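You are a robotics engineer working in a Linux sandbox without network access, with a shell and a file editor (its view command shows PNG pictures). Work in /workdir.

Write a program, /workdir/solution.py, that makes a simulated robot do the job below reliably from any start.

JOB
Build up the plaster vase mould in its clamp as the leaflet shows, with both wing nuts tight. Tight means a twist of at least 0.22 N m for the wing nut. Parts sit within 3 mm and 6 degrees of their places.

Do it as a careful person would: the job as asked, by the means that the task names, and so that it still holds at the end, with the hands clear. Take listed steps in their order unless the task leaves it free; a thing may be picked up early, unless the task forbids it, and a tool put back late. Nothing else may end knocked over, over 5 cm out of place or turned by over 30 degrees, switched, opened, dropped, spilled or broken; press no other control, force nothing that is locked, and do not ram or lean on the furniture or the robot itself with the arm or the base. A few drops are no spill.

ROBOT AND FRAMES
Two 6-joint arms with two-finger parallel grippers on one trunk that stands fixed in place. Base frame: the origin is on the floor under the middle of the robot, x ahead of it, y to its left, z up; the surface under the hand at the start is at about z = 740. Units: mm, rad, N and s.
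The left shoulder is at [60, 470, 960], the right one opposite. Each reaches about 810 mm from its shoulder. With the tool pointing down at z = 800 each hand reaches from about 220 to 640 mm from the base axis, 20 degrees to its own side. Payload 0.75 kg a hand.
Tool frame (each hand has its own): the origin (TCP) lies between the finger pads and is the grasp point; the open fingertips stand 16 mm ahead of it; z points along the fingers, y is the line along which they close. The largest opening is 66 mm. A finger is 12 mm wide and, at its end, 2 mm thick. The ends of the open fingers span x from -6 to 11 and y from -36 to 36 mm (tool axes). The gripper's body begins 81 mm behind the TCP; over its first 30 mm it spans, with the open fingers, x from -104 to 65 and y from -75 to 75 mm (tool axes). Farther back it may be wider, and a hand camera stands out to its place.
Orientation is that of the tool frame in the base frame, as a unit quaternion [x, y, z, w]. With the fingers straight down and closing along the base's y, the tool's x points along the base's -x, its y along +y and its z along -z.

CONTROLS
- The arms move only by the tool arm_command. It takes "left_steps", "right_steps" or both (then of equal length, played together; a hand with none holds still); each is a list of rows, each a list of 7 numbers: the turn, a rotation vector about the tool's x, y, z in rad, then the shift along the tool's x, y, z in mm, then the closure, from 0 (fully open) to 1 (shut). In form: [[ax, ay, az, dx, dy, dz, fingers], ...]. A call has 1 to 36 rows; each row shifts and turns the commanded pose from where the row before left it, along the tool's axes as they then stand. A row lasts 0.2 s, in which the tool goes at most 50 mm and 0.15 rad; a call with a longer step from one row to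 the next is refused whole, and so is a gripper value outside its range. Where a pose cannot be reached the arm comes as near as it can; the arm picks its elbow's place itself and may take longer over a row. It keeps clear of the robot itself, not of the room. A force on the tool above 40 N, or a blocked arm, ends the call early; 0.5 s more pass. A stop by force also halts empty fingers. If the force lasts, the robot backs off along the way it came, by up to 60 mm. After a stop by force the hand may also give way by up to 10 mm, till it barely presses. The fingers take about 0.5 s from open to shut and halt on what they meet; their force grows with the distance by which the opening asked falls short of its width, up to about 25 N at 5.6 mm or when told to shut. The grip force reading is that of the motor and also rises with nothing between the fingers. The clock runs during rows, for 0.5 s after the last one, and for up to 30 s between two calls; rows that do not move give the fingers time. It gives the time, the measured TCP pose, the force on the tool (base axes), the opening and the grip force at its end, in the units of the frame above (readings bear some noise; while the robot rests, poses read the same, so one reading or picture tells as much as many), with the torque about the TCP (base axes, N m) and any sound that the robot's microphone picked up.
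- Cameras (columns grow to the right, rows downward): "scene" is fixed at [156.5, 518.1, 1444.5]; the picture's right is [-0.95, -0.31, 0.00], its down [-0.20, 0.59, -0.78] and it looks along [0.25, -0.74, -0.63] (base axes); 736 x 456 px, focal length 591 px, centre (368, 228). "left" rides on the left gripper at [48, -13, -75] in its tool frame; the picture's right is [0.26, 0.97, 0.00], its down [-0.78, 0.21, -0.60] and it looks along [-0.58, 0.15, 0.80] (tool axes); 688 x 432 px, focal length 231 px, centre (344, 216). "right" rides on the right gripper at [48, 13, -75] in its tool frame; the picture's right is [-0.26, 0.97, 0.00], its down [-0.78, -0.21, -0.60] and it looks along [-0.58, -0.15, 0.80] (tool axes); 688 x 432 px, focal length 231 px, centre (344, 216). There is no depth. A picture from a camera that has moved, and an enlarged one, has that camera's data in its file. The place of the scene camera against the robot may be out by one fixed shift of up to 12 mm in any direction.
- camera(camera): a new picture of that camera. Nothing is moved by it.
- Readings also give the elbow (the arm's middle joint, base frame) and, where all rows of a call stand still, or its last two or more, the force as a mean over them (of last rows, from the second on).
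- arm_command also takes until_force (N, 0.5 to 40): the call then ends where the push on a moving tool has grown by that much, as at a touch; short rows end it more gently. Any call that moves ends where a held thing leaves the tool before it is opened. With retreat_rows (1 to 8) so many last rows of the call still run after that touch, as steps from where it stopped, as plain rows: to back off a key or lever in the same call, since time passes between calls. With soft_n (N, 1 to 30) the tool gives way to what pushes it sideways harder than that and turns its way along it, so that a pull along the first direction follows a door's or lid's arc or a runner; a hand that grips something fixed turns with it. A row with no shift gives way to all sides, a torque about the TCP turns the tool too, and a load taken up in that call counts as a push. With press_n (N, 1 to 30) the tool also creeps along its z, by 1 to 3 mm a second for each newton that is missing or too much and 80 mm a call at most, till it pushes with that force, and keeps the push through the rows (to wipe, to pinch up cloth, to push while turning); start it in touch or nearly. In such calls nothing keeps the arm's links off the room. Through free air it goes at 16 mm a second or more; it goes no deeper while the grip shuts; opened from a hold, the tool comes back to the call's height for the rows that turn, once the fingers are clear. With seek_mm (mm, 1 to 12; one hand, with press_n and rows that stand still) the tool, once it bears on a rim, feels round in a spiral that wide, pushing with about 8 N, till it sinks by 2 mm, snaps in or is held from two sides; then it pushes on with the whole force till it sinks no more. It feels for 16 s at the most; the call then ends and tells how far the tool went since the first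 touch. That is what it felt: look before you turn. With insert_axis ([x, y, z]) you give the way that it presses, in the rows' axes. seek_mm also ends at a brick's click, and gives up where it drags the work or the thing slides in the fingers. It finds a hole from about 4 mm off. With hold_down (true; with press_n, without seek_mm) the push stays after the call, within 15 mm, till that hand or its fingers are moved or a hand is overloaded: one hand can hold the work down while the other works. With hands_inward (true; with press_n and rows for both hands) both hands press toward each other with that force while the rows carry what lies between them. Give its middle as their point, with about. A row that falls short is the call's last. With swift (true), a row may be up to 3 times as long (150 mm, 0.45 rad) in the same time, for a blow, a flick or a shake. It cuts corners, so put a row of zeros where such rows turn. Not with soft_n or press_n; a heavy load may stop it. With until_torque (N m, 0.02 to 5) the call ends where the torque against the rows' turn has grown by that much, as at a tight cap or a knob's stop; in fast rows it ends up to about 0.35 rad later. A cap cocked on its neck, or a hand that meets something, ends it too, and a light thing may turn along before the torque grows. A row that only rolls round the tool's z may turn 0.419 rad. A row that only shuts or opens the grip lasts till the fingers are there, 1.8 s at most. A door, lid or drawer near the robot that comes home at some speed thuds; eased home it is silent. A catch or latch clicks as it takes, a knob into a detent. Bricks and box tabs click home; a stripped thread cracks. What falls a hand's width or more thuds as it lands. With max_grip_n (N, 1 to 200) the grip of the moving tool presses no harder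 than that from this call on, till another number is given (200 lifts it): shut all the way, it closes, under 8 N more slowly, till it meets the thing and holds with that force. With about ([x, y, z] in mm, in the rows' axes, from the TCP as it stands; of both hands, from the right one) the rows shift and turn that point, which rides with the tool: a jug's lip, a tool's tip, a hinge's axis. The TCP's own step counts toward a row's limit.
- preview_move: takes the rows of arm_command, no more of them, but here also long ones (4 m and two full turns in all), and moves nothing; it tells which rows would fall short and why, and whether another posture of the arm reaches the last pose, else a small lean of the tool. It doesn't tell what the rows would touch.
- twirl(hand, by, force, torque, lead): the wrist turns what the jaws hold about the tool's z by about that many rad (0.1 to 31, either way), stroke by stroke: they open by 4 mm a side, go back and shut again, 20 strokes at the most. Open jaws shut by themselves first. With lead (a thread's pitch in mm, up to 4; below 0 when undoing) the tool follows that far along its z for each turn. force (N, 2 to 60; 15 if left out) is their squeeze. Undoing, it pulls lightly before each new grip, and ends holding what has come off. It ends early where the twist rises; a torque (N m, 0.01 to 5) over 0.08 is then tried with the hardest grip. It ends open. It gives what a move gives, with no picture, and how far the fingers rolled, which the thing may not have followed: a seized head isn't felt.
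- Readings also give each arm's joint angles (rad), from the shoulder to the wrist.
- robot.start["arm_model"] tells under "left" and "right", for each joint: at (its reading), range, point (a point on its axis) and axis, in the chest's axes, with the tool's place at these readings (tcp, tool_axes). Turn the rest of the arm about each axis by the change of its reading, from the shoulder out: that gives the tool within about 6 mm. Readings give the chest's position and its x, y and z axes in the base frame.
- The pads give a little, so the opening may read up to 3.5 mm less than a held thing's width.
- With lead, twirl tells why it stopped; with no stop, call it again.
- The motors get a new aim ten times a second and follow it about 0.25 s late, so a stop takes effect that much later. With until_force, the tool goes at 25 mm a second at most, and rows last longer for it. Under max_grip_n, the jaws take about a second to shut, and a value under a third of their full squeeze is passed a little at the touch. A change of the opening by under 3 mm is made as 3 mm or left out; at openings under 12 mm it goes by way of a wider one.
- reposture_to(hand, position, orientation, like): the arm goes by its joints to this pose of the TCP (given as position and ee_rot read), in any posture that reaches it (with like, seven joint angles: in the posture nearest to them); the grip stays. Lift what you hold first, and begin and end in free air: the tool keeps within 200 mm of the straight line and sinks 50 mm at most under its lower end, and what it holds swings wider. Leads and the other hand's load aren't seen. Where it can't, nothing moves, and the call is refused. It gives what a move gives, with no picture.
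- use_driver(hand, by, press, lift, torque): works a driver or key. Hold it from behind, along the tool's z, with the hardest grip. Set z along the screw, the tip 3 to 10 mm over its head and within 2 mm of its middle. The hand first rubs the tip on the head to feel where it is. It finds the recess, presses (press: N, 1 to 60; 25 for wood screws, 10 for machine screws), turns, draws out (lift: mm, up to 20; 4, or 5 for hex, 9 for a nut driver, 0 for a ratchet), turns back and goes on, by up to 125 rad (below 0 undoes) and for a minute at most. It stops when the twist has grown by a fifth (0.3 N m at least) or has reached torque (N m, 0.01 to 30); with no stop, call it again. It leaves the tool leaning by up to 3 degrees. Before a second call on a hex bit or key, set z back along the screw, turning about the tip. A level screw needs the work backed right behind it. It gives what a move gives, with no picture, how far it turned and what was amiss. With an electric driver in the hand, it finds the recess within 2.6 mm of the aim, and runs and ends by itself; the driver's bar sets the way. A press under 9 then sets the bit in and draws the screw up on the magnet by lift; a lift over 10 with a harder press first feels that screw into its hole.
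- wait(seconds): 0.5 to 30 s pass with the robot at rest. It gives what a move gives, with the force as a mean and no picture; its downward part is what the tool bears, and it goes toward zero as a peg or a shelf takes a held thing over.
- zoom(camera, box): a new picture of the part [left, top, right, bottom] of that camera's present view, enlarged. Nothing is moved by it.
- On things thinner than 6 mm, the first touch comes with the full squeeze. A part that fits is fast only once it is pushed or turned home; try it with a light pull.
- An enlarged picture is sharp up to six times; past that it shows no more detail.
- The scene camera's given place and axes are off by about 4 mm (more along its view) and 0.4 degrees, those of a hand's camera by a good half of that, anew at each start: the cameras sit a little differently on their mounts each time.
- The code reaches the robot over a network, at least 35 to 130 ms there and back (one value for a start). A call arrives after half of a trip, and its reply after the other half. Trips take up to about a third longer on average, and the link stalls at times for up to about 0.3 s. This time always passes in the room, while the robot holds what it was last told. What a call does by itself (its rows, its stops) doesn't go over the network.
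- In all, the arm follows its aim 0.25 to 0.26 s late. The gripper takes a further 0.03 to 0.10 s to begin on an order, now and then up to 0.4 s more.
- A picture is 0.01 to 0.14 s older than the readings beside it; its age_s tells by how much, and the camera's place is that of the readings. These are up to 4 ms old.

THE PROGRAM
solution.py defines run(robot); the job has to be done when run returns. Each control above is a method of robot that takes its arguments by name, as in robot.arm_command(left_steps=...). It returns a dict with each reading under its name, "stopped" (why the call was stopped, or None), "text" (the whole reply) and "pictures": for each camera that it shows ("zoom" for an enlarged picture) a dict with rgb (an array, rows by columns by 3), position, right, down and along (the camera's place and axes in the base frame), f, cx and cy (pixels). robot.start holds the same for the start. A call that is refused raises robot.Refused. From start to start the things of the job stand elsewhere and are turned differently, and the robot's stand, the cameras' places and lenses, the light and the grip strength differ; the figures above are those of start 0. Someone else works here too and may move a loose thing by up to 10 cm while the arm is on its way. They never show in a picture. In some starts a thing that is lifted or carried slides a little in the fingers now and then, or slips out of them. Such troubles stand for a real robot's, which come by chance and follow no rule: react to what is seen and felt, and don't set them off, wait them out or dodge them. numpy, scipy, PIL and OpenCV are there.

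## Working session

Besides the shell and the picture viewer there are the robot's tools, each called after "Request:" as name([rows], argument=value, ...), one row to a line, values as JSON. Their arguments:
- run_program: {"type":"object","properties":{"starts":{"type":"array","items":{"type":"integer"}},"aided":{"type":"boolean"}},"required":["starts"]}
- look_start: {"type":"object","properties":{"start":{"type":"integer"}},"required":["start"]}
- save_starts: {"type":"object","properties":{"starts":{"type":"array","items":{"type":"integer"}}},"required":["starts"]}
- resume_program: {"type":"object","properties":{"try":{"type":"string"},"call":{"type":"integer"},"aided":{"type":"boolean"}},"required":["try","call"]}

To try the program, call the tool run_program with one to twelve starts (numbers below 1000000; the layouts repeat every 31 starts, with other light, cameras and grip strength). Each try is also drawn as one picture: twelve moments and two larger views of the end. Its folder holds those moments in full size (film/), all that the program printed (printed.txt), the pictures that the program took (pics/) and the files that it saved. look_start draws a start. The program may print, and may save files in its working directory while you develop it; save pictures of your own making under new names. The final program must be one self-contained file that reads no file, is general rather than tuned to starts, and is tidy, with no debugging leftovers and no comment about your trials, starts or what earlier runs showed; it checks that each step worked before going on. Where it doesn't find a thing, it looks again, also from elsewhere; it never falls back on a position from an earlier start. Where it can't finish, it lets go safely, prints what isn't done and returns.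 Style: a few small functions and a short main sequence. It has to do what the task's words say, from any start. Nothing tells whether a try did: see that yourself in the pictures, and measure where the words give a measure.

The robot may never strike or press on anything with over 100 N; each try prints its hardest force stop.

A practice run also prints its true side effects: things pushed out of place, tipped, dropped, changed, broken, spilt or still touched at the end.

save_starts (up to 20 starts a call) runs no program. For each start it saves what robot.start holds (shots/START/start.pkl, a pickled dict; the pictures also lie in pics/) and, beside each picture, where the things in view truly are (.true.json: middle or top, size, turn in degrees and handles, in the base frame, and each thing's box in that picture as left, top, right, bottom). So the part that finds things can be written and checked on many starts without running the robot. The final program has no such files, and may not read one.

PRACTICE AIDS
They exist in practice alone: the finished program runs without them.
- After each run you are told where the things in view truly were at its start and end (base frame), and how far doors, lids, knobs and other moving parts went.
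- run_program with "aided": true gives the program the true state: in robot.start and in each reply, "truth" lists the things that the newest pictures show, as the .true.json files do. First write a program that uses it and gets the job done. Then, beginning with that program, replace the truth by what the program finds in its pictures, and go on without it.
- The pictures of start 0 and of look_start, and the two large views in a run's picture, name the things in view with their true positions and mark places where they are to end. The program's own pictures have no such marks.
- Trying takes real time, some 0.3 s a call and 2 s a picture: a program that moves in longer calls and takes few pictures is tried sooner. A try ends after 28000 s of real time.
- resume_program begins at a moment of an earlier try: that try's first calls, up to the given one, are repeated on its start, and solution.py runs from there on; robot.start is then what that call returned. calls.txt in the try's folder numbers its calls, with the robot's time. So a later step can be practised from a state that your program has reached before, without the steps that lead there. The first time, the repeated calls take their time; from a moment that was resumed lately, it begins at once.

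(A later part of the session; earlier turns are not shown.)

Request:
run_program(starts=[20,21,22,23,24,25,26,27,28,29,30])

```text
start 20: the program ran to its end; ended at 1670 s after 674 calls; force stops 0; side effects: none; picture: runs/039_start20/film.png
truly, at the start (base frame, mm): plaster foot piece middle [472.0, -228.0, 754.0], turned -73.0 degrees; plaster mould half middle [495.0, 153.0, 780.0], turned -86.0 degrees; plaster mould half middle [363.0, 161.0, 780.0], turned 144.0 degrees; mould band middle [329.0, -266.0, 748.0], turned -169.0 degrees; plaster pouring collar middle [536.0, -98.0, 754.0], turned -179.0 degrees; clamp bar middle [256.0, -65.0, 747.0], turned -96.0 degrees; wing nut middle [344.0, -108.0, 748.0], turned -88.0 degrees; wing nut middle [274.0, 134.0, 748.0], turned -109.0 degrees; firing rod middle [355.0, 310.0, 763.0], turned 0.0 degrees; firing rod middle [355.0, 350.0, 763.0], turned 0.0 degrees; drilled post middle [495.0, 350.0, 838.0], turned -90.0 degrees; mould leaflet middle [689.0, -85.0, 873.0], turned -90.0 degrees; rod rest middle [400.0, 350.0, 753.0], turned -90.0 degrees; firing rod middle [355.0, 390.0, 763.0], turned 0.0 degrees
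truly, at the end (base frame, mm): plaster foot piece middle [439.0, -30.0, 772.0], turned 90.0 degrees; plaster mould half middle [457.0, -31.0, 816.0], turned -90.0 degrees; plaster mould half middle [420.0, -30.0, 816.0], turned 90.0 degrees; mould band middle [439.0, -30.0, 829.0], turned -90.0 degrees; plaster pouring collar middle [438.0, -29.0, 863.0], turned -150.0 degrees; clamp bar middle [439.0, -30.0, 885.0], turned 90.0 degrees; wing nut middle [440.0, -112.0, 903.0], turned 22.0 degrees; wing nut middle [440.0, 52.0, 903.0], turned 8.0 degrees; firing rod middle [355.0, 390.0, 763.0], turned 0.0 degrees; firing rod middle [355.0, 350.0, 763.0], turned 0.0 degrees; firing rod middle [355.0, 310.0, 763.0], turned 0.0 degrees; rod rest middle [400.0, 350.0, 753.0], turned -90.0 degrees; square foot middle [420.0, 510.0, 759.0], turned -90.0 degrees
The mould is built up in its clamp and both wing nuts are tight.

start 21: the program ran to its end; ended at 2006 s after 819 calls; force stops 0; side effects: none; picture: runs/039_start21/film.png
truly, at the start (base frame, mm): plaster foot piece middle [547.0, -245.0, 754.0], turned 175.0 degrees; plaster mould half middle [577.0, 99.0, 780.0], turned -88.0 degrees; plaster mould half middle [452.0, 87.0, 780.0], turned -66.0 degrees; mould band middle [401.0, -285.0, 748.0], turned 17.0 degrees; plaster pouring collar middle [319.0, 86.0, 754.0], turned 93.0 degrees; clamp bar middle [325.0, -91.0, 747.0], turned -83.0 degrees; wing nut middle [505.0, 179.0, 748.0], turned 9.0 degrees; wing nut middle [283.0, -235.0, 748.0], turned -77.0 degrees; firing rod middle [405.0, 261.0, 763.0], turned 0.0 degrees; firing rod middle [405.0, 301.0, 763.0], turned 0.0 degrees; drilled post middle [545.0, 300.0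, 838.0], turned -90.0 degrees; firing rod middle [405.0, 341.0, 763.0], turned 0.0 degrees; rod rest middle [450.0, 300.0, 753.0], turned -90.0 degrees
truly, at the end (base frame, mm): plaster foot piece middle [490.0, -79.0, 772.0], turned -90.0 degrees; plaster mould half middle [508.0, -80.0, 816.0], turned -90.0 degrees; plaster mould half middle [470.0, -80.0, 816.0], turned 90.0 degrees; mould band middle [489.0, -80.0, 829.0], turned -90.0 degrees; plaster pouring collar middle [490.0, -80.0, 863.0], turned 71.0 degrees; clamp bar middle [491.0, -80.0, 885.0], turned 90.0 degrees; wing nut middle [490.0, 2.0, 903.0], turned 37.0 degrees; wing nut middle [490.0, -162.0, 903.0], turned 68.0 degrees; firing rod middle [405.0, 341.0, 763.0], turned 0.0 degrees; firing rod middle [405.0, 301.0, 763.0], turned 0.0 degrees; firing rod middle [405.0, 261.0, 763.0], turned 0.0 degrees; square foot middle [470.0, 460.0, 759.0], turned -90.0 degrees; drilled post middle [545.0, 300.0, 838.0], turned -90.0 degrees; rod rest middle [450.0, 300.0, 753.0], turned -90.0 degrees
truly, parts that move: brown post carton front top flap turns from 90 (shut) to 0 (open) degrees: 0 at the start, 0 to 0 on the way, 0 at the end
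The mould is built up in its clamp and both wing nuts are tight.

start 22: the program ran to its end; ended at 1730 s after 732 calls; force stops 0; side effects: none; picture: runs/039_start22/film.png
truly, at the start (base frame, mm): plaster foot piece middle [571.0, -200.0, 754.0], turned -11.0 degrees; plaster mould half middle [581.0, 134.0, 780.0], turned 118.0 degrees; plaster mould half middle [334.0, 248.0, 780.0], turned 11.0 degrees; mould band middle [342.0, -146.0, 748.0], turned -83.0 degrees; plaster pouring collar middle [568.0, 263.0, 754.0], turned -126.0 degrees; clamp bar middle [325.0, 28.0, 747.0], turned -72.0 degrees; wing nut middle [432.0, 183.0, 748.0], turned 134.0 degrees; wing nut middle [600.0, -88.0, 748.0], turned 43.0 degrees; firing rod middle [405.0, 360.0, 763.0], turned 0.0 degrees; firing rod middle [405.0, 400.0, 763.0], turned 0.0 degrees; drilled post middle [545.0, 400.0, 838.0], turned -90.0 degrees; firing rod middle [405.0, 440.0, 763.0], turned 0.0 degrees; rod rest middle [450.0, 400.0, 753.0], turned -90.0 degrees
truly, at the end (base frame, mm): plaster foot piece middle [491.0, 20.0, 772.0], turned -90.0 degrees; plaster mould half middle [510.0, 20.0, 816.0], turned -90.0 degrees; plaster mould half middle [473.0, 20.0, 816.0], turned 90.0 degrees; mould band middle [491.0, 20.0, 829.0], turned 90.0 degrees; plaster pouring collar middle [490.0, 19.0, 863.0], turned 151.0 degrees; clamp bar middle [490.0, 21.0, 885.0], turned -90.0 degrees; wing nut middle [490.0, 102.0, 903.0], turned 9.0 degrees; wing nut middle [490.0, -62.0, 903.0], turned 127.0 degrees; firing rod middle [405.0, 400.0, 763.0], turned 0.0 degrees; firing rod middle [405.0, 360.0, 763.0], turned 0.0 degrees; drilled post middle [545.0, 400.0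, 838.0], turned -90.0 degrees; rod rest middle [450.0, 400.0, 753.0], turned -90.0 degrees
truly, parts that move: slab roller bed slides from 0 (shut) to 480 (open) mm: 0 at the start, 0 to 0 on the way, 0 at the end; brown post carton left top flap turns from 90 (shut) to 0 (open) degrees: 0 at the start, 0 to 0 on the way, 0 at the end
The mould is built up in its clamp and both wing nuts are tight.

start 23: the program ran to its end; ended at 505 s after 211 calls; force stops 0; side effects: none; picture: runs/039_start23/film.png
truly, at the start (base frame, mm): plaster foot piece middle [490.0, -312.0, 754.0], turned -85.0 degrees; plaster mould half middle [527.0, 97.0, 780.0], turned -128.0 degrees; plaster mould half middle [537.0, -152.0, 780.0], turned -111.0 degrees; mould band middle [309.0, -308.0, 748.0], turned 118.0 degrees; plaster pouring collar middle [317.0, 94.0, 754.0], turned 137.0 degrees; clamp bar middle [252.0, -102.0, 747.0], turned -86.0 degrees; wing nut middle [324.0, -71.0, 748.0], turned 34.0 degrees; wing nut middle [351.0, -192.0, 748.0], turned -42.0 degrees; firing rod middle [355.0, 210.0, 763.0], turned 0.0 degrees; drilled post middle [495.0, 250.0, 838.0], turned -90.0 degrees; firing rod middle [355.0, 250.0, 763.0], turned 0.0 degrees; rod rest middle [400.0, 250.0, 753.0], turned -90.0 degrees; firing rod middle [355.0, 290.0, 763.0], turned 0.0 degrees; mould leaflet middle [695.0, -191.0, 873.0], turned -89.0 degrees
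truly, at the end (base frame, mm): plaster foot piece middle [439.0, -129.0, 772.0], turned 90.0 degrees; plaster mould half middle [420.0, -130.0, 816.0], turned 91.0 degrees; plaster mould half middle [457.0, -129.0, 816.0], turned -89.0 degrees; mould band middle [309.0, -308.0, 748.0], turned 118.0 degrees; plaster pouring collar middle [367.0, 130.0, 754.0], turned 145.0 degrees; clamp bar middle [252.0, -102.0, 747.0], turned -86.0 degrees; wing nut middle [324.0, -71.0, 748.0], turned 34.0 degrees; wing nut middle [351.0, -192.0, 748.0], turned -42.0 degrees; firing rod middle [355.0, 290.0, 763.0], turned 0.0 degrees; firing rod middle [355.0, 250.0, 763.0], turned 0.0 degrees; square foot middle [420.0, 410.0, 759.0], turned -90.0 degrees; firing rod middle [355.0, 210.0, 763.0], turned 0.0 degrees; drilled post middle [495.0, 250.0, 838.0], turned -90.0 degrees; rod rest middle [400.0, 250.0, 753.0], turned -90.0 degrees
Not finished: found no way to move the band. Not in place: bar, band, collar, wing nut, wing nut. The wing nuts are not both tight.

start 24: the program ran to its end; ended at 1714 s after 761 calls; force stops 0; side effects: none; picture: runs/039_start24/film.png
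truly, at the start (base frame, mm): plaster foot piece middle [520.0, -221.0, 754.0], turned -114.0 degrees; plaster mould half middle [516.0, 142.0, 780.0], turned 121.0 degrees; plaster mould half middle [388.0, 200.0, 780.0], turned 114.0 degrees; mould band middle [372.0, -233.0, 748.0], turned 155.0 degrees; plaster pouring collar middle [555.0, -76.0, 754.0], turned 73.0 degrees; clamp bar middle [268.0, 22.0, 747.0], turned -84.0 degrees; wing nut middle [275.0, 241.0, 748.0], turned 51.0 degrees; wing nut middle [333.0, -61.0, 748.0], turned -105.0 degrees; firing rod middle [355.0, 311.0, 763.0], turned 0.0 degrees; drilled post middle [495.0, 350.0, 838.0], turned -90.0 degrees; firing rod middle [355.0, 351.0, 763.0], turned 0.0 degrees; rod rest middle [400.0, 350.0, 753.0], turned -90.0 degrees; firing rod middle [355.0, 391.0, 763.0], turned 0.0 degrees; mould leaflet middle [706.0, -85.0, 873.0], turned -91.0 degrees
truly, at the end (base frame, mm): plaster foot piece middle [440.0, -31.0, 772.0], turned -90.0 degrees; plaster mould half middle [458.0, -31.0, 816.0], turned -90.0 degrees; plaster mould half middle [422.0, -31.0, 816.0], turned 90.0 degrees; mould band middle [440.0, -31.0, 829.0], turned 90.0 degrees; plaster pouring collar middle [440.0, -31.0, 863.0], turned 52.0 degrees; clamp bar middle [440.0, -30.0, 885.0], turned -89.0 degrees; wing nut middle [440.0, 52.0, 903.0], turned 19.0 degrees; wing nut middle [440.0, -112.0, 903.0], turned -113.0 degrees; firing rod middle [355.0, 351.0, 763.0], turned 0.0 degrees; firing rod middle [355.0, 311.0, 763.0], turned 0.0 degrees; drilled post middle [495.0, 350.0, 838.0], turned -90.0 degrees; rod rest middle [400.0, 350.0, 753.0], turned -90.0 degrees
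truly, parts that move: brown post carton left top flap turns from 90 (shut) to 0 (open) degrees: 0 at the start, 0 to 0 on the way, 0 at the end; brown post carton front top flap turns from 90 (shut) to 0 (open) degrees: 0 at the start, 0 to 0 on the way, 0 at the end
The mould is built up in its clamp and both wing nuts are tight.

start 25: the program ran to its end; ended at 779 s after 292 calls; force stops 0; side effects: none; picture: runs/039_start25/film.png
truly, at the start (base frame, mm): plaster foot piece middle [473.0, -352.0, 754.0], turned 11.0 degrees; plaster mould half middle [506.0, 75.0, 780.0], turned -52.0 degrees; plaster mould half middle [395.0, 24.0, 780.0], turned 126.0 degrees; mould band middle [302.0, -322.0, 748.0], turned -48.0 degrees; plaster pouring collar middle [353.0, 127.0, 754.0], turned -41.0 degrees; clamp bar middle [256.0, -15.0, 747.0], turned -98.0 degrees; wing nut middle [535.0, -122.0, 748.0], turned -80.0 degrees; wing nut middle [520.0, -191.0, 748.0], turned -72.0 degrees; firing rod middle [355.0, 211.0, 763.0], turned 0.0 degrees; drilled post middle [495.0, 250.0, 838.0], turned -90.0 degrees; firing rod middle [355.0, 251.0, 763.0], turned 0.0 degrees; firing rod middle [355.0, 291.0, 763.0], turned 0.0 degrees; rod rest middle [400.0, 250.0, 753.0], turned -90.0 degrees; mould leaflet middle [689.0, -185.0, 873.0], turned -90.0 degrees
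truly, at the end (base frame, mm): plaster foot piece middle [440.0, -129.0, 772.0], turned 90.0 degrees; plaster mould half middle [459.0, -129.0, 816.0], turned -90.0 degrees; plaster mould half middle [422.0, -129.0, 816.0], turned 90.0 degrees; mould band middle [302.0, -322.0, 748.0], turned -48.0 degrees; plaster pouring collar middle [353.0, 127.0, 754.0], turned -41.0 degrees; clamp bar middle [256.0, -15.0, 747.0], turned -98.0 degrees; wing nut middle [323.0, -95.0, 748.0], turned 148.0 degrees; wing nut middle [318.0, -16.0, 748.0], turned 179.0 degrees; firing rod middle [355.0, 291.0, 763.0], turned 0.0 degrees; firing rod middle [355.0, 251.0, 763.0], turned 0.0 degrees; square foot middle [420.0, 410.0, 759.0], turned -90.0 degrees; firing rod middle [355.0, 211.0, 763.0], turned 0.0 degrees; drilled post middle [495.0, 250.0, 838.0], turned -90.0 degrees; rod rest middle [400.0, 250.0, 753.0], turned -90.0 degrees; bead board middle [400.0, 580.0, 746.0], turned -90.0 degrees
Not finished: found no way to move the band. Not in place: bar, band, collar, wing nut, wing nut. The wing nuts are not both tight.

start 26: the program ran to its end; ended at 1820 s after 720 calls; force stops 0; side effects: none; picture: runs/039_start26/film.png
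truly, at the start (base frame, mm): plaster foot piece middle [466.0, -235.0, 754.0], turned -84.0 degrees; plaster mould half middle [487.0, 183.0, 780.0], turned -140.0 degrees; plaster mould half middle [326.0, 125.0, 780.0], turned -168.0 degrees; mould band middle [330.0, -239.0, 748.0], turned 89.0 degrees; plaster pouring collar middle [314.0, 237.0, 754.0], turned 138.0 degrees; clamp bar middle [270.0, -33.0, 747.0], turned -105.0 degrees; wing nut middle [555.0, -9.0, 748.0], turned 55.0 degrees; wing nut middle [359.0, -105.0, 748.0], turned -39.0 degrees; firing rod middle [355.0, 310.0, 763.0], turned 0.0 degrees; drilled post middle [495.0, 350.0, 838.0], turned -90.0 degrees; firing rod middle [355.0, 350.0, 763.0], turned 0.0 degrees; rod rest middle [400.0, 350.0, 753.0], turned -90.0 degrees; firing rod middle [355.0, 390.0, 763.0], turned 0.0 degrees; mould leaflet middle [689.0, -85.0, 873.0], turned -90.0 degrees
truly, at the end (base frame, mm): plaster foot piece middle [441.0, -30.0, 772.0], turned 90.0 degrees; plaster mould half middle [460.0, -30.0, 816.0], turned -90.0 degrees; plaster mould half middle [423.0, -30.0, 816.0], turned 90.0 degrees; mould band middle [442.0, -29.0, 829.0], turned -90.0 degrees; plaster pouring collar middle [441.0, -29.0, 863.0], turned -136.0 degrees; clamp bar middle [440.0, -30.0, 885.0], turned 90.0 degrees; wing nut middle [440.0, 52.0, 903.0], turned 83.0 degrees; wing nut middle [440.0, -112.0, 903.0], turned 67.0 degrees; firing rod middle [355.0, 390.0, 763.0], turned 0.0 degrees; firing rod middle [355.0, 350.0, 763.0], turned 0.0 degrees; firing rod middle [355.0, 310.0, 763.0], turned 0.0 degrees; drilled post middle [495.0, 350.0, 838.0], turned -90.0 degrees; rod rest middle [400.0, 350.0, 753.0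], turned -90.0 degrees; square foot middle [420.0, 510.0, 759.0], turned -90.0 degrees
The mould is built up in its clamp and both wing nuts are tight.

start 27: the program ran to its end; ended at 1615 s after 704 calls; force stops 0; side effects: none; picture: runs/039_start27/film.png
truly, at the start (base frame, mm): plaster foot piece middle [543.0, -201.0, 754.0], turned -175.0 degrees; plaster mould half middle [502.0, 123.0, 780.0], turned -65.0 degrees; plaster mould half middle [425.0, 227.0, 780.0], turned 153.0 degrees; mould band middle [300.0, -210.0, 748.0], turned -146.0 degrees; plaster pouring collar middle [333.0, -49.0, 754.0], turned -147.0 degrees; clamp bar middle [247.0, 14.0, 747.0], turned -92.0 degrees; wing nut middle [325.0, 230.0, 748.0], turned -152.0 degrees; wing nut middle [370.0, 141.0, 748.0], turned 118.0 degrees; firing rod middle [355.0, 310.0, 763.0], turned 0.0 degrees; drilled post middle [495.0, 350.0, 838.0], turned -90.0 degrees; firing rod middle [355.0, 350.0, 763.0], turned 0.0 degrees; firing rod middle [355.0, 390.0, 763.0], turned 0.0 degrees; rod rest middle [400.0, 350.0, 753.0], turned -90.0 degrees
truly, at the end (base frame, mm): plaster foot piece middle [440.0, -30.0, 772.0], turned -90.0 degrees; plaster mould half middle [457.0, -30.0, 816.0], turned -90.0 degrees; plaster mould half middle [421.0, -30.0, 816.0], turned 90.0 degrees; mould band middle [439.0, -29.0, 829.0], turned -90.0 degrees; plaster pouring collar middle [439.0, -30.0, 863.0], turned -119.0 degrees; clamp bar middle [440.0, -30.0, 885.0], turned -89.0 degrees; wing nut middle [440.0, 52.0, 903.0], turned -172.0 degrees; wing nut middle [440.0, -112.0, 903.0], turned 56.0 degrees; firing rod middle [355.0, 390.0, 763.0], turned 0.0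 degrees; firing rod middle [355.0, 350.0, 763.0], turned 0.0 degrees; firing rod middle [355.0, 310.0, 763.0], turned 0.0 degrees; drilled post middle [495.0, 350.0, 838.0], turned -90.0 degrees; rod rest middle [400.0, 350.0, 753.0], turned -90.0 degrees; square foot middle [420.0, 510.0, 759.0], turned -90.0 degrees
The mould is built up in its clamp and both wing nuts are tight.

start 28: the program ran to its end; ended at 1695 s after 691 calls; force stops 0; side effects: none; picture: runs/039_start28/film.png
truly, at the start (base frame, mm): plaster foot piece middle [513.0, -225.0, 754.0], turned -102.0 degrees; plaster mould half middle [535.0, 199.0, 780.0], turned 174.0 degrees; plaster mould half middle [407.0, 156.0, 780.0], turned 84.0 degrees; mould band middle [340.0, -259.0, 748.0], turned -78.0 degrees; plaster pouring collar middle [314.0, 200.0, 754.0], turned 74.0 degrees; clamp bar middle [307.0, -5.0, 747.0], turned -87.0 degrees; wing nut middle [518.0, 120.0, 748.0], turned -63.0 degrees; wing nut middle [361.0, -146.0, 748.0], turned -130.0 degrees; firing rod middle [355.0, 310.0, 763.0], turned 0.0 degrees; drilled post middle [495.0, 350.0, 838.0], turned -90.0 degrees; firing rod middle [355.0, 350.0, 763.0], turned 0.0 degrees; firing rod middle [355.0, 390.0, 763.0], turned 0.0 degrees; rod rest middle [400.0, 350.0, 753.0], turned -90.0 degrees; mould leaflet middle [694.0, -86.0, 873.0], turned -90.0 degrees
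truly, at the end (base frame, mm): plaster foot piece middle [441.0, -31.0, 772.0], turned -90.0 degrees; plaster mould half middle [460.0, -31.0, 816.0], turned -90.0 degrees; plaster mould half middle [423.0, -31.0, 816.0], turned 90.0 degrees; mould band middle [442.0, -31.0, 829.0], turned 90.0 degrees; plaster pouring collar middle [441.0, -30.0, 863.0], turned 141.0 degrees; clamp bar middle [440.0, -31.0, 885.0], turned 90.0 degrees; wing nut middle [440.0, 52.0, 903.0], turned -6.0 degrees; wing nut middle [440.0, -112.0, 903.0], turned 65.0 degrees; firing rod middle [355.0, 390.0, 763.0], turned 0.0 degrees; firing rod middle [355.0, 350.0, 763.0], turned 0.0 degrees; firing rod middle [355.0, 310.0, 763.0], turned 0.0 degrees; rod rest middle [400.0, 350.0, 753.0], turned -90.0 degrees; square foot middle [420.0, 510.0, 759.0], turned -90.0 degrees
The mould is built up in its clamp and both wing nuts are tight.

start 29: the program ran to its end; ended at 1644 s after 730 calls; force stops 0; side effects: none; picture: runs/039_start29/film.png
truly, at the start (base frame, mm): plaster foot piece middle [568.0, -376.0, 754.0], turned 69.0 degrees; plaster mould half middle [503.0, 49.0, 780.0], turned -93.0 degrees; plaster mould half middle [358.0, 78.0, 780.0], turned 83.0 degrees; mould band middle [396.0, -393.0, 748.0], turned -90.0 degrees; plaster pouring collar middle [310.0, -59.0, 754.0], turned -74.0 degrees; clamp bar middle [313.0, -219.0, 747.0], turned -77.0 degrees; wing nut middle [602.0, -207.0, 748.0], turned 134.0 degrees; wing nut middle [392.0, -198.0, 748.0], turned -122.0 degrees; firing rod middle [405.0, 161.0, 763.0], turned 0.0 degrees; firing rod middle [405.0, 201.0, 763.0], turned 0.0 degrees; firing rod middle [405.0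, 241.0, 763.0], turned 0.0 degrees; drilled post middle [545.0, 200.0, 838.0], turned -90.0 degrees; rod rest middle [450.0, 200.0, 753.0], turned -90.0 degrees
truly, at the end (base frame, mm): plaster foot piece middle [489.0, -180.0, 772.0], turned -90.0 degrees; plaster mould half middle [507.0, -180.0, 816.0], turned -90.0 degrees; plaster mould half middle [470.0, -180.0, 816.0], turned 90.0 degrees; mould band middle [488.0, -181.0, 829.0], turned 90.0 degrees; plaster pouring collar middle [490.0, -181.0, 863.0], turned -144.0 degrees; clamp bar middle [491.0, -179.0, 885.0], turned 90.0 degrees; wing nut middle [490.0, -262.0, 903.0], turned 52.0 degrees; wing nut middle [490.0, -98.0, 903.0], turned 97.0 degrees; firing rod middle [405.0, 201.0, 763.0], turned 0.0 degrees; firing rod middle [405.0, 161.0, 763.0], turned 0.0 degrees; drilled post middle [545.0, 200.0, 838.0], turned -90.0 degrees
truly, parts that move: brown post carton left top flap turns from 90 (shut) to 0 (open) degrees: 0 at the start, 0 to 0 on the way, 0 at the end; brown post carton front top flap turns from 90 (shut) to 0 (open) degrees: 0 at the start, 0 to 0 on the way, 0 at the end
The mould is built up in its clamp and both wing nuts are tight.

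start 30: the program ran to its end; ended at 630 s after 227 calls; force stops 0; side effects: none; picture: runs/039_start30/film.png
truly, at the start (base frame, mm): plaster foot piece middle [607.0, -265.0, 754.0], turned -91.0 degrees; plaster mould half middle [588.0, 123.0, 780.0], turned 17.0 degrees; plaster mould half middle [474.0, 140.0, 780.0], turned 119.0 degrees; mould band middle [494.0, -282.0, 748.0], turned -12.0 degrees; plaster pouring collar middle [317.0, 143.0, 754.0], turned 17.0 degrees; clamp bar middle [321.0, -99.0, 747.0], turned -96.0 degrees; wing nut middle [604.0, -140.0, 748.0], turned 93.0 degrees; wing nut middle [388.0, -180.0, 748.0], turned -68.0 degrees; firing rod middle [405.0, 261.0, 763.0], turned 0.0 degrees; firing rod middle [405.0, 301.0, 763.0], turned 0.0 degrees; drilled post middle [545.0, 300.0, 838.0], turned -90.0 degrees; firing rod middle [405.0, 341.0, 763.0], turned 0.0 degrees; rod rest middle [450.0, 300.0, 753.0], turned -90.0 degrees; square foot middle [470.0, 460.0, 759.0], turned -90.0 degrees
truly, at the end (base frame, mm): plaster foot piece middle [491.0, -80.0, 772.0], turned -90.0 degrees; plaster mould half middle [509.0, -80.0, 816.0], turned -90.0 degrees; plaster mould half middle [472.0, -80.0, 816.0], turned 90.0 degrees; mould band middle [494.0, -282.0, 748.0], turned -12.0 degrees; plaster pouring collar middle [317.0, 143.0, 754.0], turned 17.0 degrees; clamp bar middle [321.0, -99.0, 747.0], turned -96.0 degrees; wing nut middle [400.0, -284.0, 748.0], turned -31.0 degrees; wing nut middle [388.0, -180.0, 748.0], turned -68.0 degrees; firing rod middle [405.0, 341.0, 763.0], turned 0.0 degrees; firing rod middle [405.0, 261.0, 763.0], turned 0.0 degrees; square foot middle [470.0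, 460.0, 759.0], turned -90.0 degrees; drilled post middle [545.0, 300.0, 838.0], turned -90.0 degrees; rod rest middle [450.0, 300.0, 753.0], turned -90.0 degrees
Not finished: found no way to move the band. Not in place: bar, band, collar, wing nut, wing nut. The wing nuts are not both tight.
```

```bash
cd /workdir && export OMP_NUM_THREADS=1 OPENBLAS_NUM_THREADS=1; for s in 23 25 30; do grep -n "SAVED\|TROUBLE\|MAKE_ROOM\|BRING\|locate band" runs/039_start$s/log.txt | tail -12; done; cat src/s2_shapes.py | sed -n '1,219p'
```

```text
99: 69 SAVED 69
100: 69 BRING mould half t336
143: 99 SAVED 99
144: 99 BRING mould half t415
159:112 TROUBLE the fingers missed the mould half
236:178 SAVED 178
237:178 BRING mould half t634
256:191 SAVED 191
257:191 BRING band t674
258:191 TROUBLE found no way to move the band
259:191 MAKE_ROOM  t679
279:209   locate band True [-177.8  131.2   -0.4   -0.1   -0.    28.2]
112: 66 BRING foot piece t427
160: 97 SAVED 97
161: 97 BRING mould half t521
272:195 SAVED 195
273:195 BRING mould half t806
356:270 SAVED 270
357:270 BRING mould half t1024
362:272 SAVED 272
363:272 BRING band t1032
364:272 TROUBLE found no way to move the band
365:272 MAKE_ROOM  t1041
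385:290   locate band True [-192.3  138.1   -0.2   -0.    -0.    41.8]
74: 41 BRING foot piece t321
125: 84 SAVED 84
126: 84 BRING mould half t431
200:140 SAVED 140
201:140 BRING mould half t628
279:206 SAVED 206
280:206 BRING mould half t832
285:208 SAVED 208
286:208 BRING band t838
287:208 TROUBLE found no way to move the band
288:208 MAKE_ROOM  t846
308:226   locate band True [-201.8   -4.    -0.1    0.    -0.  -101.7]

# ----------------------------------------------------------------- shapes

def rect(x0, x1, y0, y1, z):
    return np.array([[x0, y0, z], [x1, y0, z], [x1, y1, z], [x0, y1, z]], float)


def box(a, b, z):
    return rect(-a, a, -b, b, z)


def ring(r, z, x=0, y=0, n=24):
    a = np.arange(n) * 2 * PI / n
    return np.c_[x + r * np.cos(a), y + r * np.sin(a), np.full(n, z)]


def sample(a, b, step):
    """Points along the segments from a to b, and the segment that each lies on."""
    counts = np.maximum(1, np.round(norm(b - a, axis=1) / step)).astype(int)
    i = np.repeat(np.arange(len(a)), counts)
    t = np.concatenate([(np.arange(c) + .5) / c for c in counts])
    return a[i] + t[:, None] * (b - a)[i], i


class Shape:
    """Edges for the cameras to match, and convex solids that hide and obstruct."""

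    def __init__(self, colour=None, top=np.inf):
        self.colour, self.top = colour, top
        self.edges, self.solids, self.corners, self.wires = [], [], [], []

    def outline(self, points, facing=(0, 0, 1), closed=True):
        """Edges drawn on a face."""
        points = np.array(points, float)
        pairs = list(zip(points, np.roll(points, -1, 0)))
        self.edges += [(a, b, facing, facing, True) for a, b in (pairs if closed else pairs[:-1])]

    def block(self, low, high, edges="", solid=True, hole=False):
        """The solid between two rings. edges names its Low, High and Side edges that show;
        a small letter stands for those that show only in outline."""
        low, high = np.array(low), np.array(high)
        middle = (low.mean(0) + high.mean(0)) / 2
        sides = np.cross(np.roll(low, -1, 0) - low, high - low)
        sides *= np.sign(((low - middle) * sides).sum(1))[:, None] * (-1 if hole else 1)
        up = np.tile(high.mean(0) - middle, (len(low), 1))
        kinds = {"l": (low, np.roll(low, -1, 0), sides, -up), "h": (high, np.roll(high, -1, 0), sides, up),
                 "s": (low, high, sides, np.roll(sides, 1, 0))}
        for letter in edges:
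            self.edges += [(*edge, letter.isupper()) for edge in zip(*kinds[letter.lower()])]
        if solid and not hole:
            corners = np.vstack([low, high])
            planes = np.unique(ConvexHull(corners).equations.round(4), axis=0)
            self.solids.append((planes, corners.min(0), corners.max(0)))
            self.corners.append(corners)
            self.wires += [sample(a, b, 7)[0] for a, b, _, _ in kinds.values()] + [corners]

    def done(self, step=2.0):
        self.wire = np.vstack(self.wires)
        self.low, self.high = self.wire.min(0), self.wire.max(0)
        self.middle = (self.low + self.high) / 2
        self.radius = norm(self.wire - self.middle, axis=1).max()
        if self.edges:
            a, b, one, other, sharp = (np.array(column) for column in zip(*self.edges))
            points, i = sample(a, b, step)
            mixed = np.argsort(np.arange(len(i)) * .618034 % 1)
            i, self.points, self.step = i[mixed], points[mixed], step
            self.edge, self.along = i, ((b - a) / norm(b - a, axis=1)[:, None])[i]
            self.faces, self.sharp = np.array([one[i], other[i]], float), sharp[i]
        return self

    def lowest(self, T):
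        """How far the shape is above the table at poses T."""
        return (T[..., 2, :3] @ np.vstack(self.corners).T).min(-1) + T[..., 2, 3] - TABLE

    def facing(self, eye, which=slice(None)):
        """Which edge points are turned towards an eye, or each of several."""
        one, other = (eye @ F.T > (F * self.points[which]).sum(1) for F in self.faces[:, which])
        return (one != other) | (one & self.sharp[which])

    def hides(self, points, eye, grow=-.15):
        hidden = np.zeros(len(points), bool)
        for planes, _, _ in self.solids:
            a, b = (p @ planes[:, :3].T + planes[:, 3] - grow for p in (points, eye))
            t = a / np.where(a == b, 1e-9, a - b)
            enter = np.where(a > 0, np.where(b > 0, 2, t), 0).max(1)
            hidden |= enter < np.where((a <= 0) & (b > 0), t, 1).min(1)
        return hidden

    def gaps(self, points, limit):
        """For each row of points, about its least distance from the solids, if under limit."""
        gaps = np.full(len(points), float(limit))
        rows, columns = np.nonzero(((points > self.low - limit) & (points < self.high + limit)).all(-1))
        points = points[rows, columns]
        for planes, low, high in self.solids:
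            near = ((points > low - limit) & (points < high + limit)).all(-1)
            np.minimum.at(gaps, rows[near], (points[near] @ planes[:, :3].T + planes[:, 3]).max(1))
        return gaps


def clamp_shape():
    s = Shape("wood", top=18)
    s.block(box(104.6, 61.7, 0), box(104.6, 61.7, 17), "LHS")
    s.block(box(66.9, 50.9, 17), box(66.9, 50.9, 25.2), "LHS")
    s.outline(box(59, 42.8, 25.2))
    for x in (-ROD_X, ROD_X):
        s.block(ring(3.8, 24, x, n=12), ring(3.8, 131.4, x, n=12), "s")
        s.block(ring(3.7, 139, x, n=12), ring(3.7, ROD_TOP - 1.5, x, n=12), "hs")
        for z in (17, 131.4):
            s.block(ring(7.4, z, x, n=6), ring(7.4, z + 6.6, x, n=6), "LHs")
        for y in (-49.1, 49.1):
            s.outline(ring(3.8, 18.3, 92.2 * np.sign(x), y, 12))
    return s.done()


def foot_shape():
    s = Shape("plaster", top=18)
    s.block(box(56.2, 40.2, 0), box(56.2, 40.2, 17.2), "LS")
    s.block(ring(18, 17.2), ring(18, 26.8), "LHs")
    for side in (-1, 1):
        s.block(*(rect(side * x, side * 56.2, -40.2, 40.2, z) for x, z in ((44.4, 17.2), (46.3, 24.4))), "HS")
        s.outline([[-44.4, side * 40.2, 17.2], [44.4, side * 40.2, 17.2]], closed=False)
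    return s.done()


def half_shape():
    s = Shape("plaster")
    levels = [(44, 40, 0), (44, 40, 44.6), (41.1, 37.2, 44.6), (41.1, 37.2, 61.5), (39.2, 35.2, 80)]
    for low, high, edges in ((0, 1, "LS"), (2, 3, "S"), (3, 4, "S")):
        s.block(*(rect(-x, x, 0, y, z) for x, y, z in (levels[low], levels[high])), edges, solid=low == 0)
    for side in (-1, 1):
        s.block(rect(side * 15, side * 40.5, 0, 36.6, 44), rect(side * 15, side * 39.2, 0, 35.2, 80))
    s.block(rect(-15, 15, 15, 36.6, 44), rect(-15, 15, 15, 35.2, 80))
    s.outline(rect(-44, 44, 0, 40, 44.6)[[1, 2, 3, 0]], closed=False)
    s.outline([*rect(-39.2, 39.2, 0, 35.2, 80)[[1, 2, 3, 0]], [-36.5, 0, 80], [-32.5, 4, 80], [-28.5, 0, 80],
               *ring(15, 78.3)[12::-1], [28.8, 0, 80], [32.5, -3.7, 80], [36.2, 0, 80]])
    s.outline([[32.5, -3.7, 0], [32.5, -3.7, 80]], (0, -1, 0), closed=False)
    return s.done()


def band_shape():
    s = Shape("blue")
    s.block(box(45.4, 41.5, .3), box(45.4, 41.5, 15.5), "lhs", solid=False)
    s.block(box(42.5, 38.4, .3), box(41.8, 38, 15.5), "lh", hole=True)
    for side in (-1, 1):
        for wall in ((-45.4, 45.4, side * 38.4, side * 41.5), (side * 42.5, side * 45.4, -41.5, 41.5)):
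            s.block(rect(*wall, .3), rect(*wall, 15.5))
        s.block(*(rect(-6.6, 6.6, 1, 15, side * y)[:, [0, 2, 1]] for y in (40, 60.5)), "hs")
    return s.done()


def collar_shape():
    s = Shape("plaster")
    s.block(ring(27.05, 7.3, n=36), ring(27.05, 28.7, n=36), "LHs")
    s.block(ring(14.5, 0), ring(14.5, 7.3), "ls")
    s.outline(ring(18.8, 28.7))
    return s.done()


def bar_shape():
    s = Shape("wood")
    s.block(box(100, 23, 0), box(100, 23, 13.7), "LHS")
    for r, x in ((4.6, -ROD_X), (13.7, 0), (4.6, ROD_X)):
        s.outline(ring(r, 13.7, x))
        s.outline(ring(r, 0, x), (0, 0, -1))
    return s.done()


def nut_shape():
    s = Shape("brass")
    s.block(ring(8.45, 0), ring(8.45, 11), "lhs")
    s.outline(ring(4.3, 11, n=12))
    s.outline(ring(4.3, 0, n=12), (0, 0, -1))
    wing = (7.5, 3), (17.3, 8.3), (19.1, 18.1), (17.6, 20.6), (12.3, 20.3), (7.25, 11.6)
    for side in (-1, 1):
        s.block(*([[side * x, y, z] for x, z in wing] for y in (-1.8, 1.8)), "lhs")
    return s.done(1.0)


@functools.lru_cache(64)
def finger_shape(opening):
    """The fingers in their tool frame."""
    s = Shape()
    levels = [(-1.7, 8, 0, 1.8, 16.44), (-16.1, 16.1, 4, 19.9, -24), (-23.5, 19, 4.5, 25, -36),
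              (-29, 28, 5.5, 26.5, -46), (-29, 28, 5.5, 26.5, -56), (-20, 20, 3, 26.5, -76)]
    for side in (-1, 1):
        rings = [rect(x0, x1, side * (opening / 2 + y0), side * (opening / 2 + y1), z) for x0, x1, y0, y1, z in levels]
        for k in range(len(rings) - 1):
            s.block(rings[k], rings[k + 1], "" if k else "ls")
    return s.done(1.0)


def body_shape():
    """The gripper's body, its camera and the wrist in the tool frame, with a margin."""
    s = Shape()
    for x0, x1, y, z0, z1 in ((-28, 33, 79, -77, -105), (-48, 48, 45, -97, -245),
                              (-110, -45, 27, -93, -155), (40, 71, 33, -65, -112)):
        s.block(rect(x0, x1, -y, y, z0), rect(x0, x1, -y, y, z1))
    return s.done()


def leaflet_shape():
    s = Shape()
    s.block(rect(0, 250, -210, 210, 0), rect(152, 250, -210, 210, 265))
    s.outline([[3, -210, 2], [3, 210, 2], [156, 210, 265], [156, -210, 265]], (-2, 0, 1))
    s.wires = s.corners
    return s.done()


def fence_shape():
    """Room kept free round the work, measured from the clamp along the base's axes: the second leaflet,
    the other tools on the left and the slab roller on the right."""
    s = Shape()
    s.block(rect(260, 400, 165, 600, 0), rect(165, 400, 165, 600, 275))
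    for *ground, height in ((-175, 260, 316, 600, 35), (38, 72, 363, 397, 189),
                            (39, 74, -700, -266, 102), (60, 400, -700, -360, 140)):
        s.block(rect(*ground, 0), rect(*ground, height))
    s.wires = s.corners
    return s.done()
```

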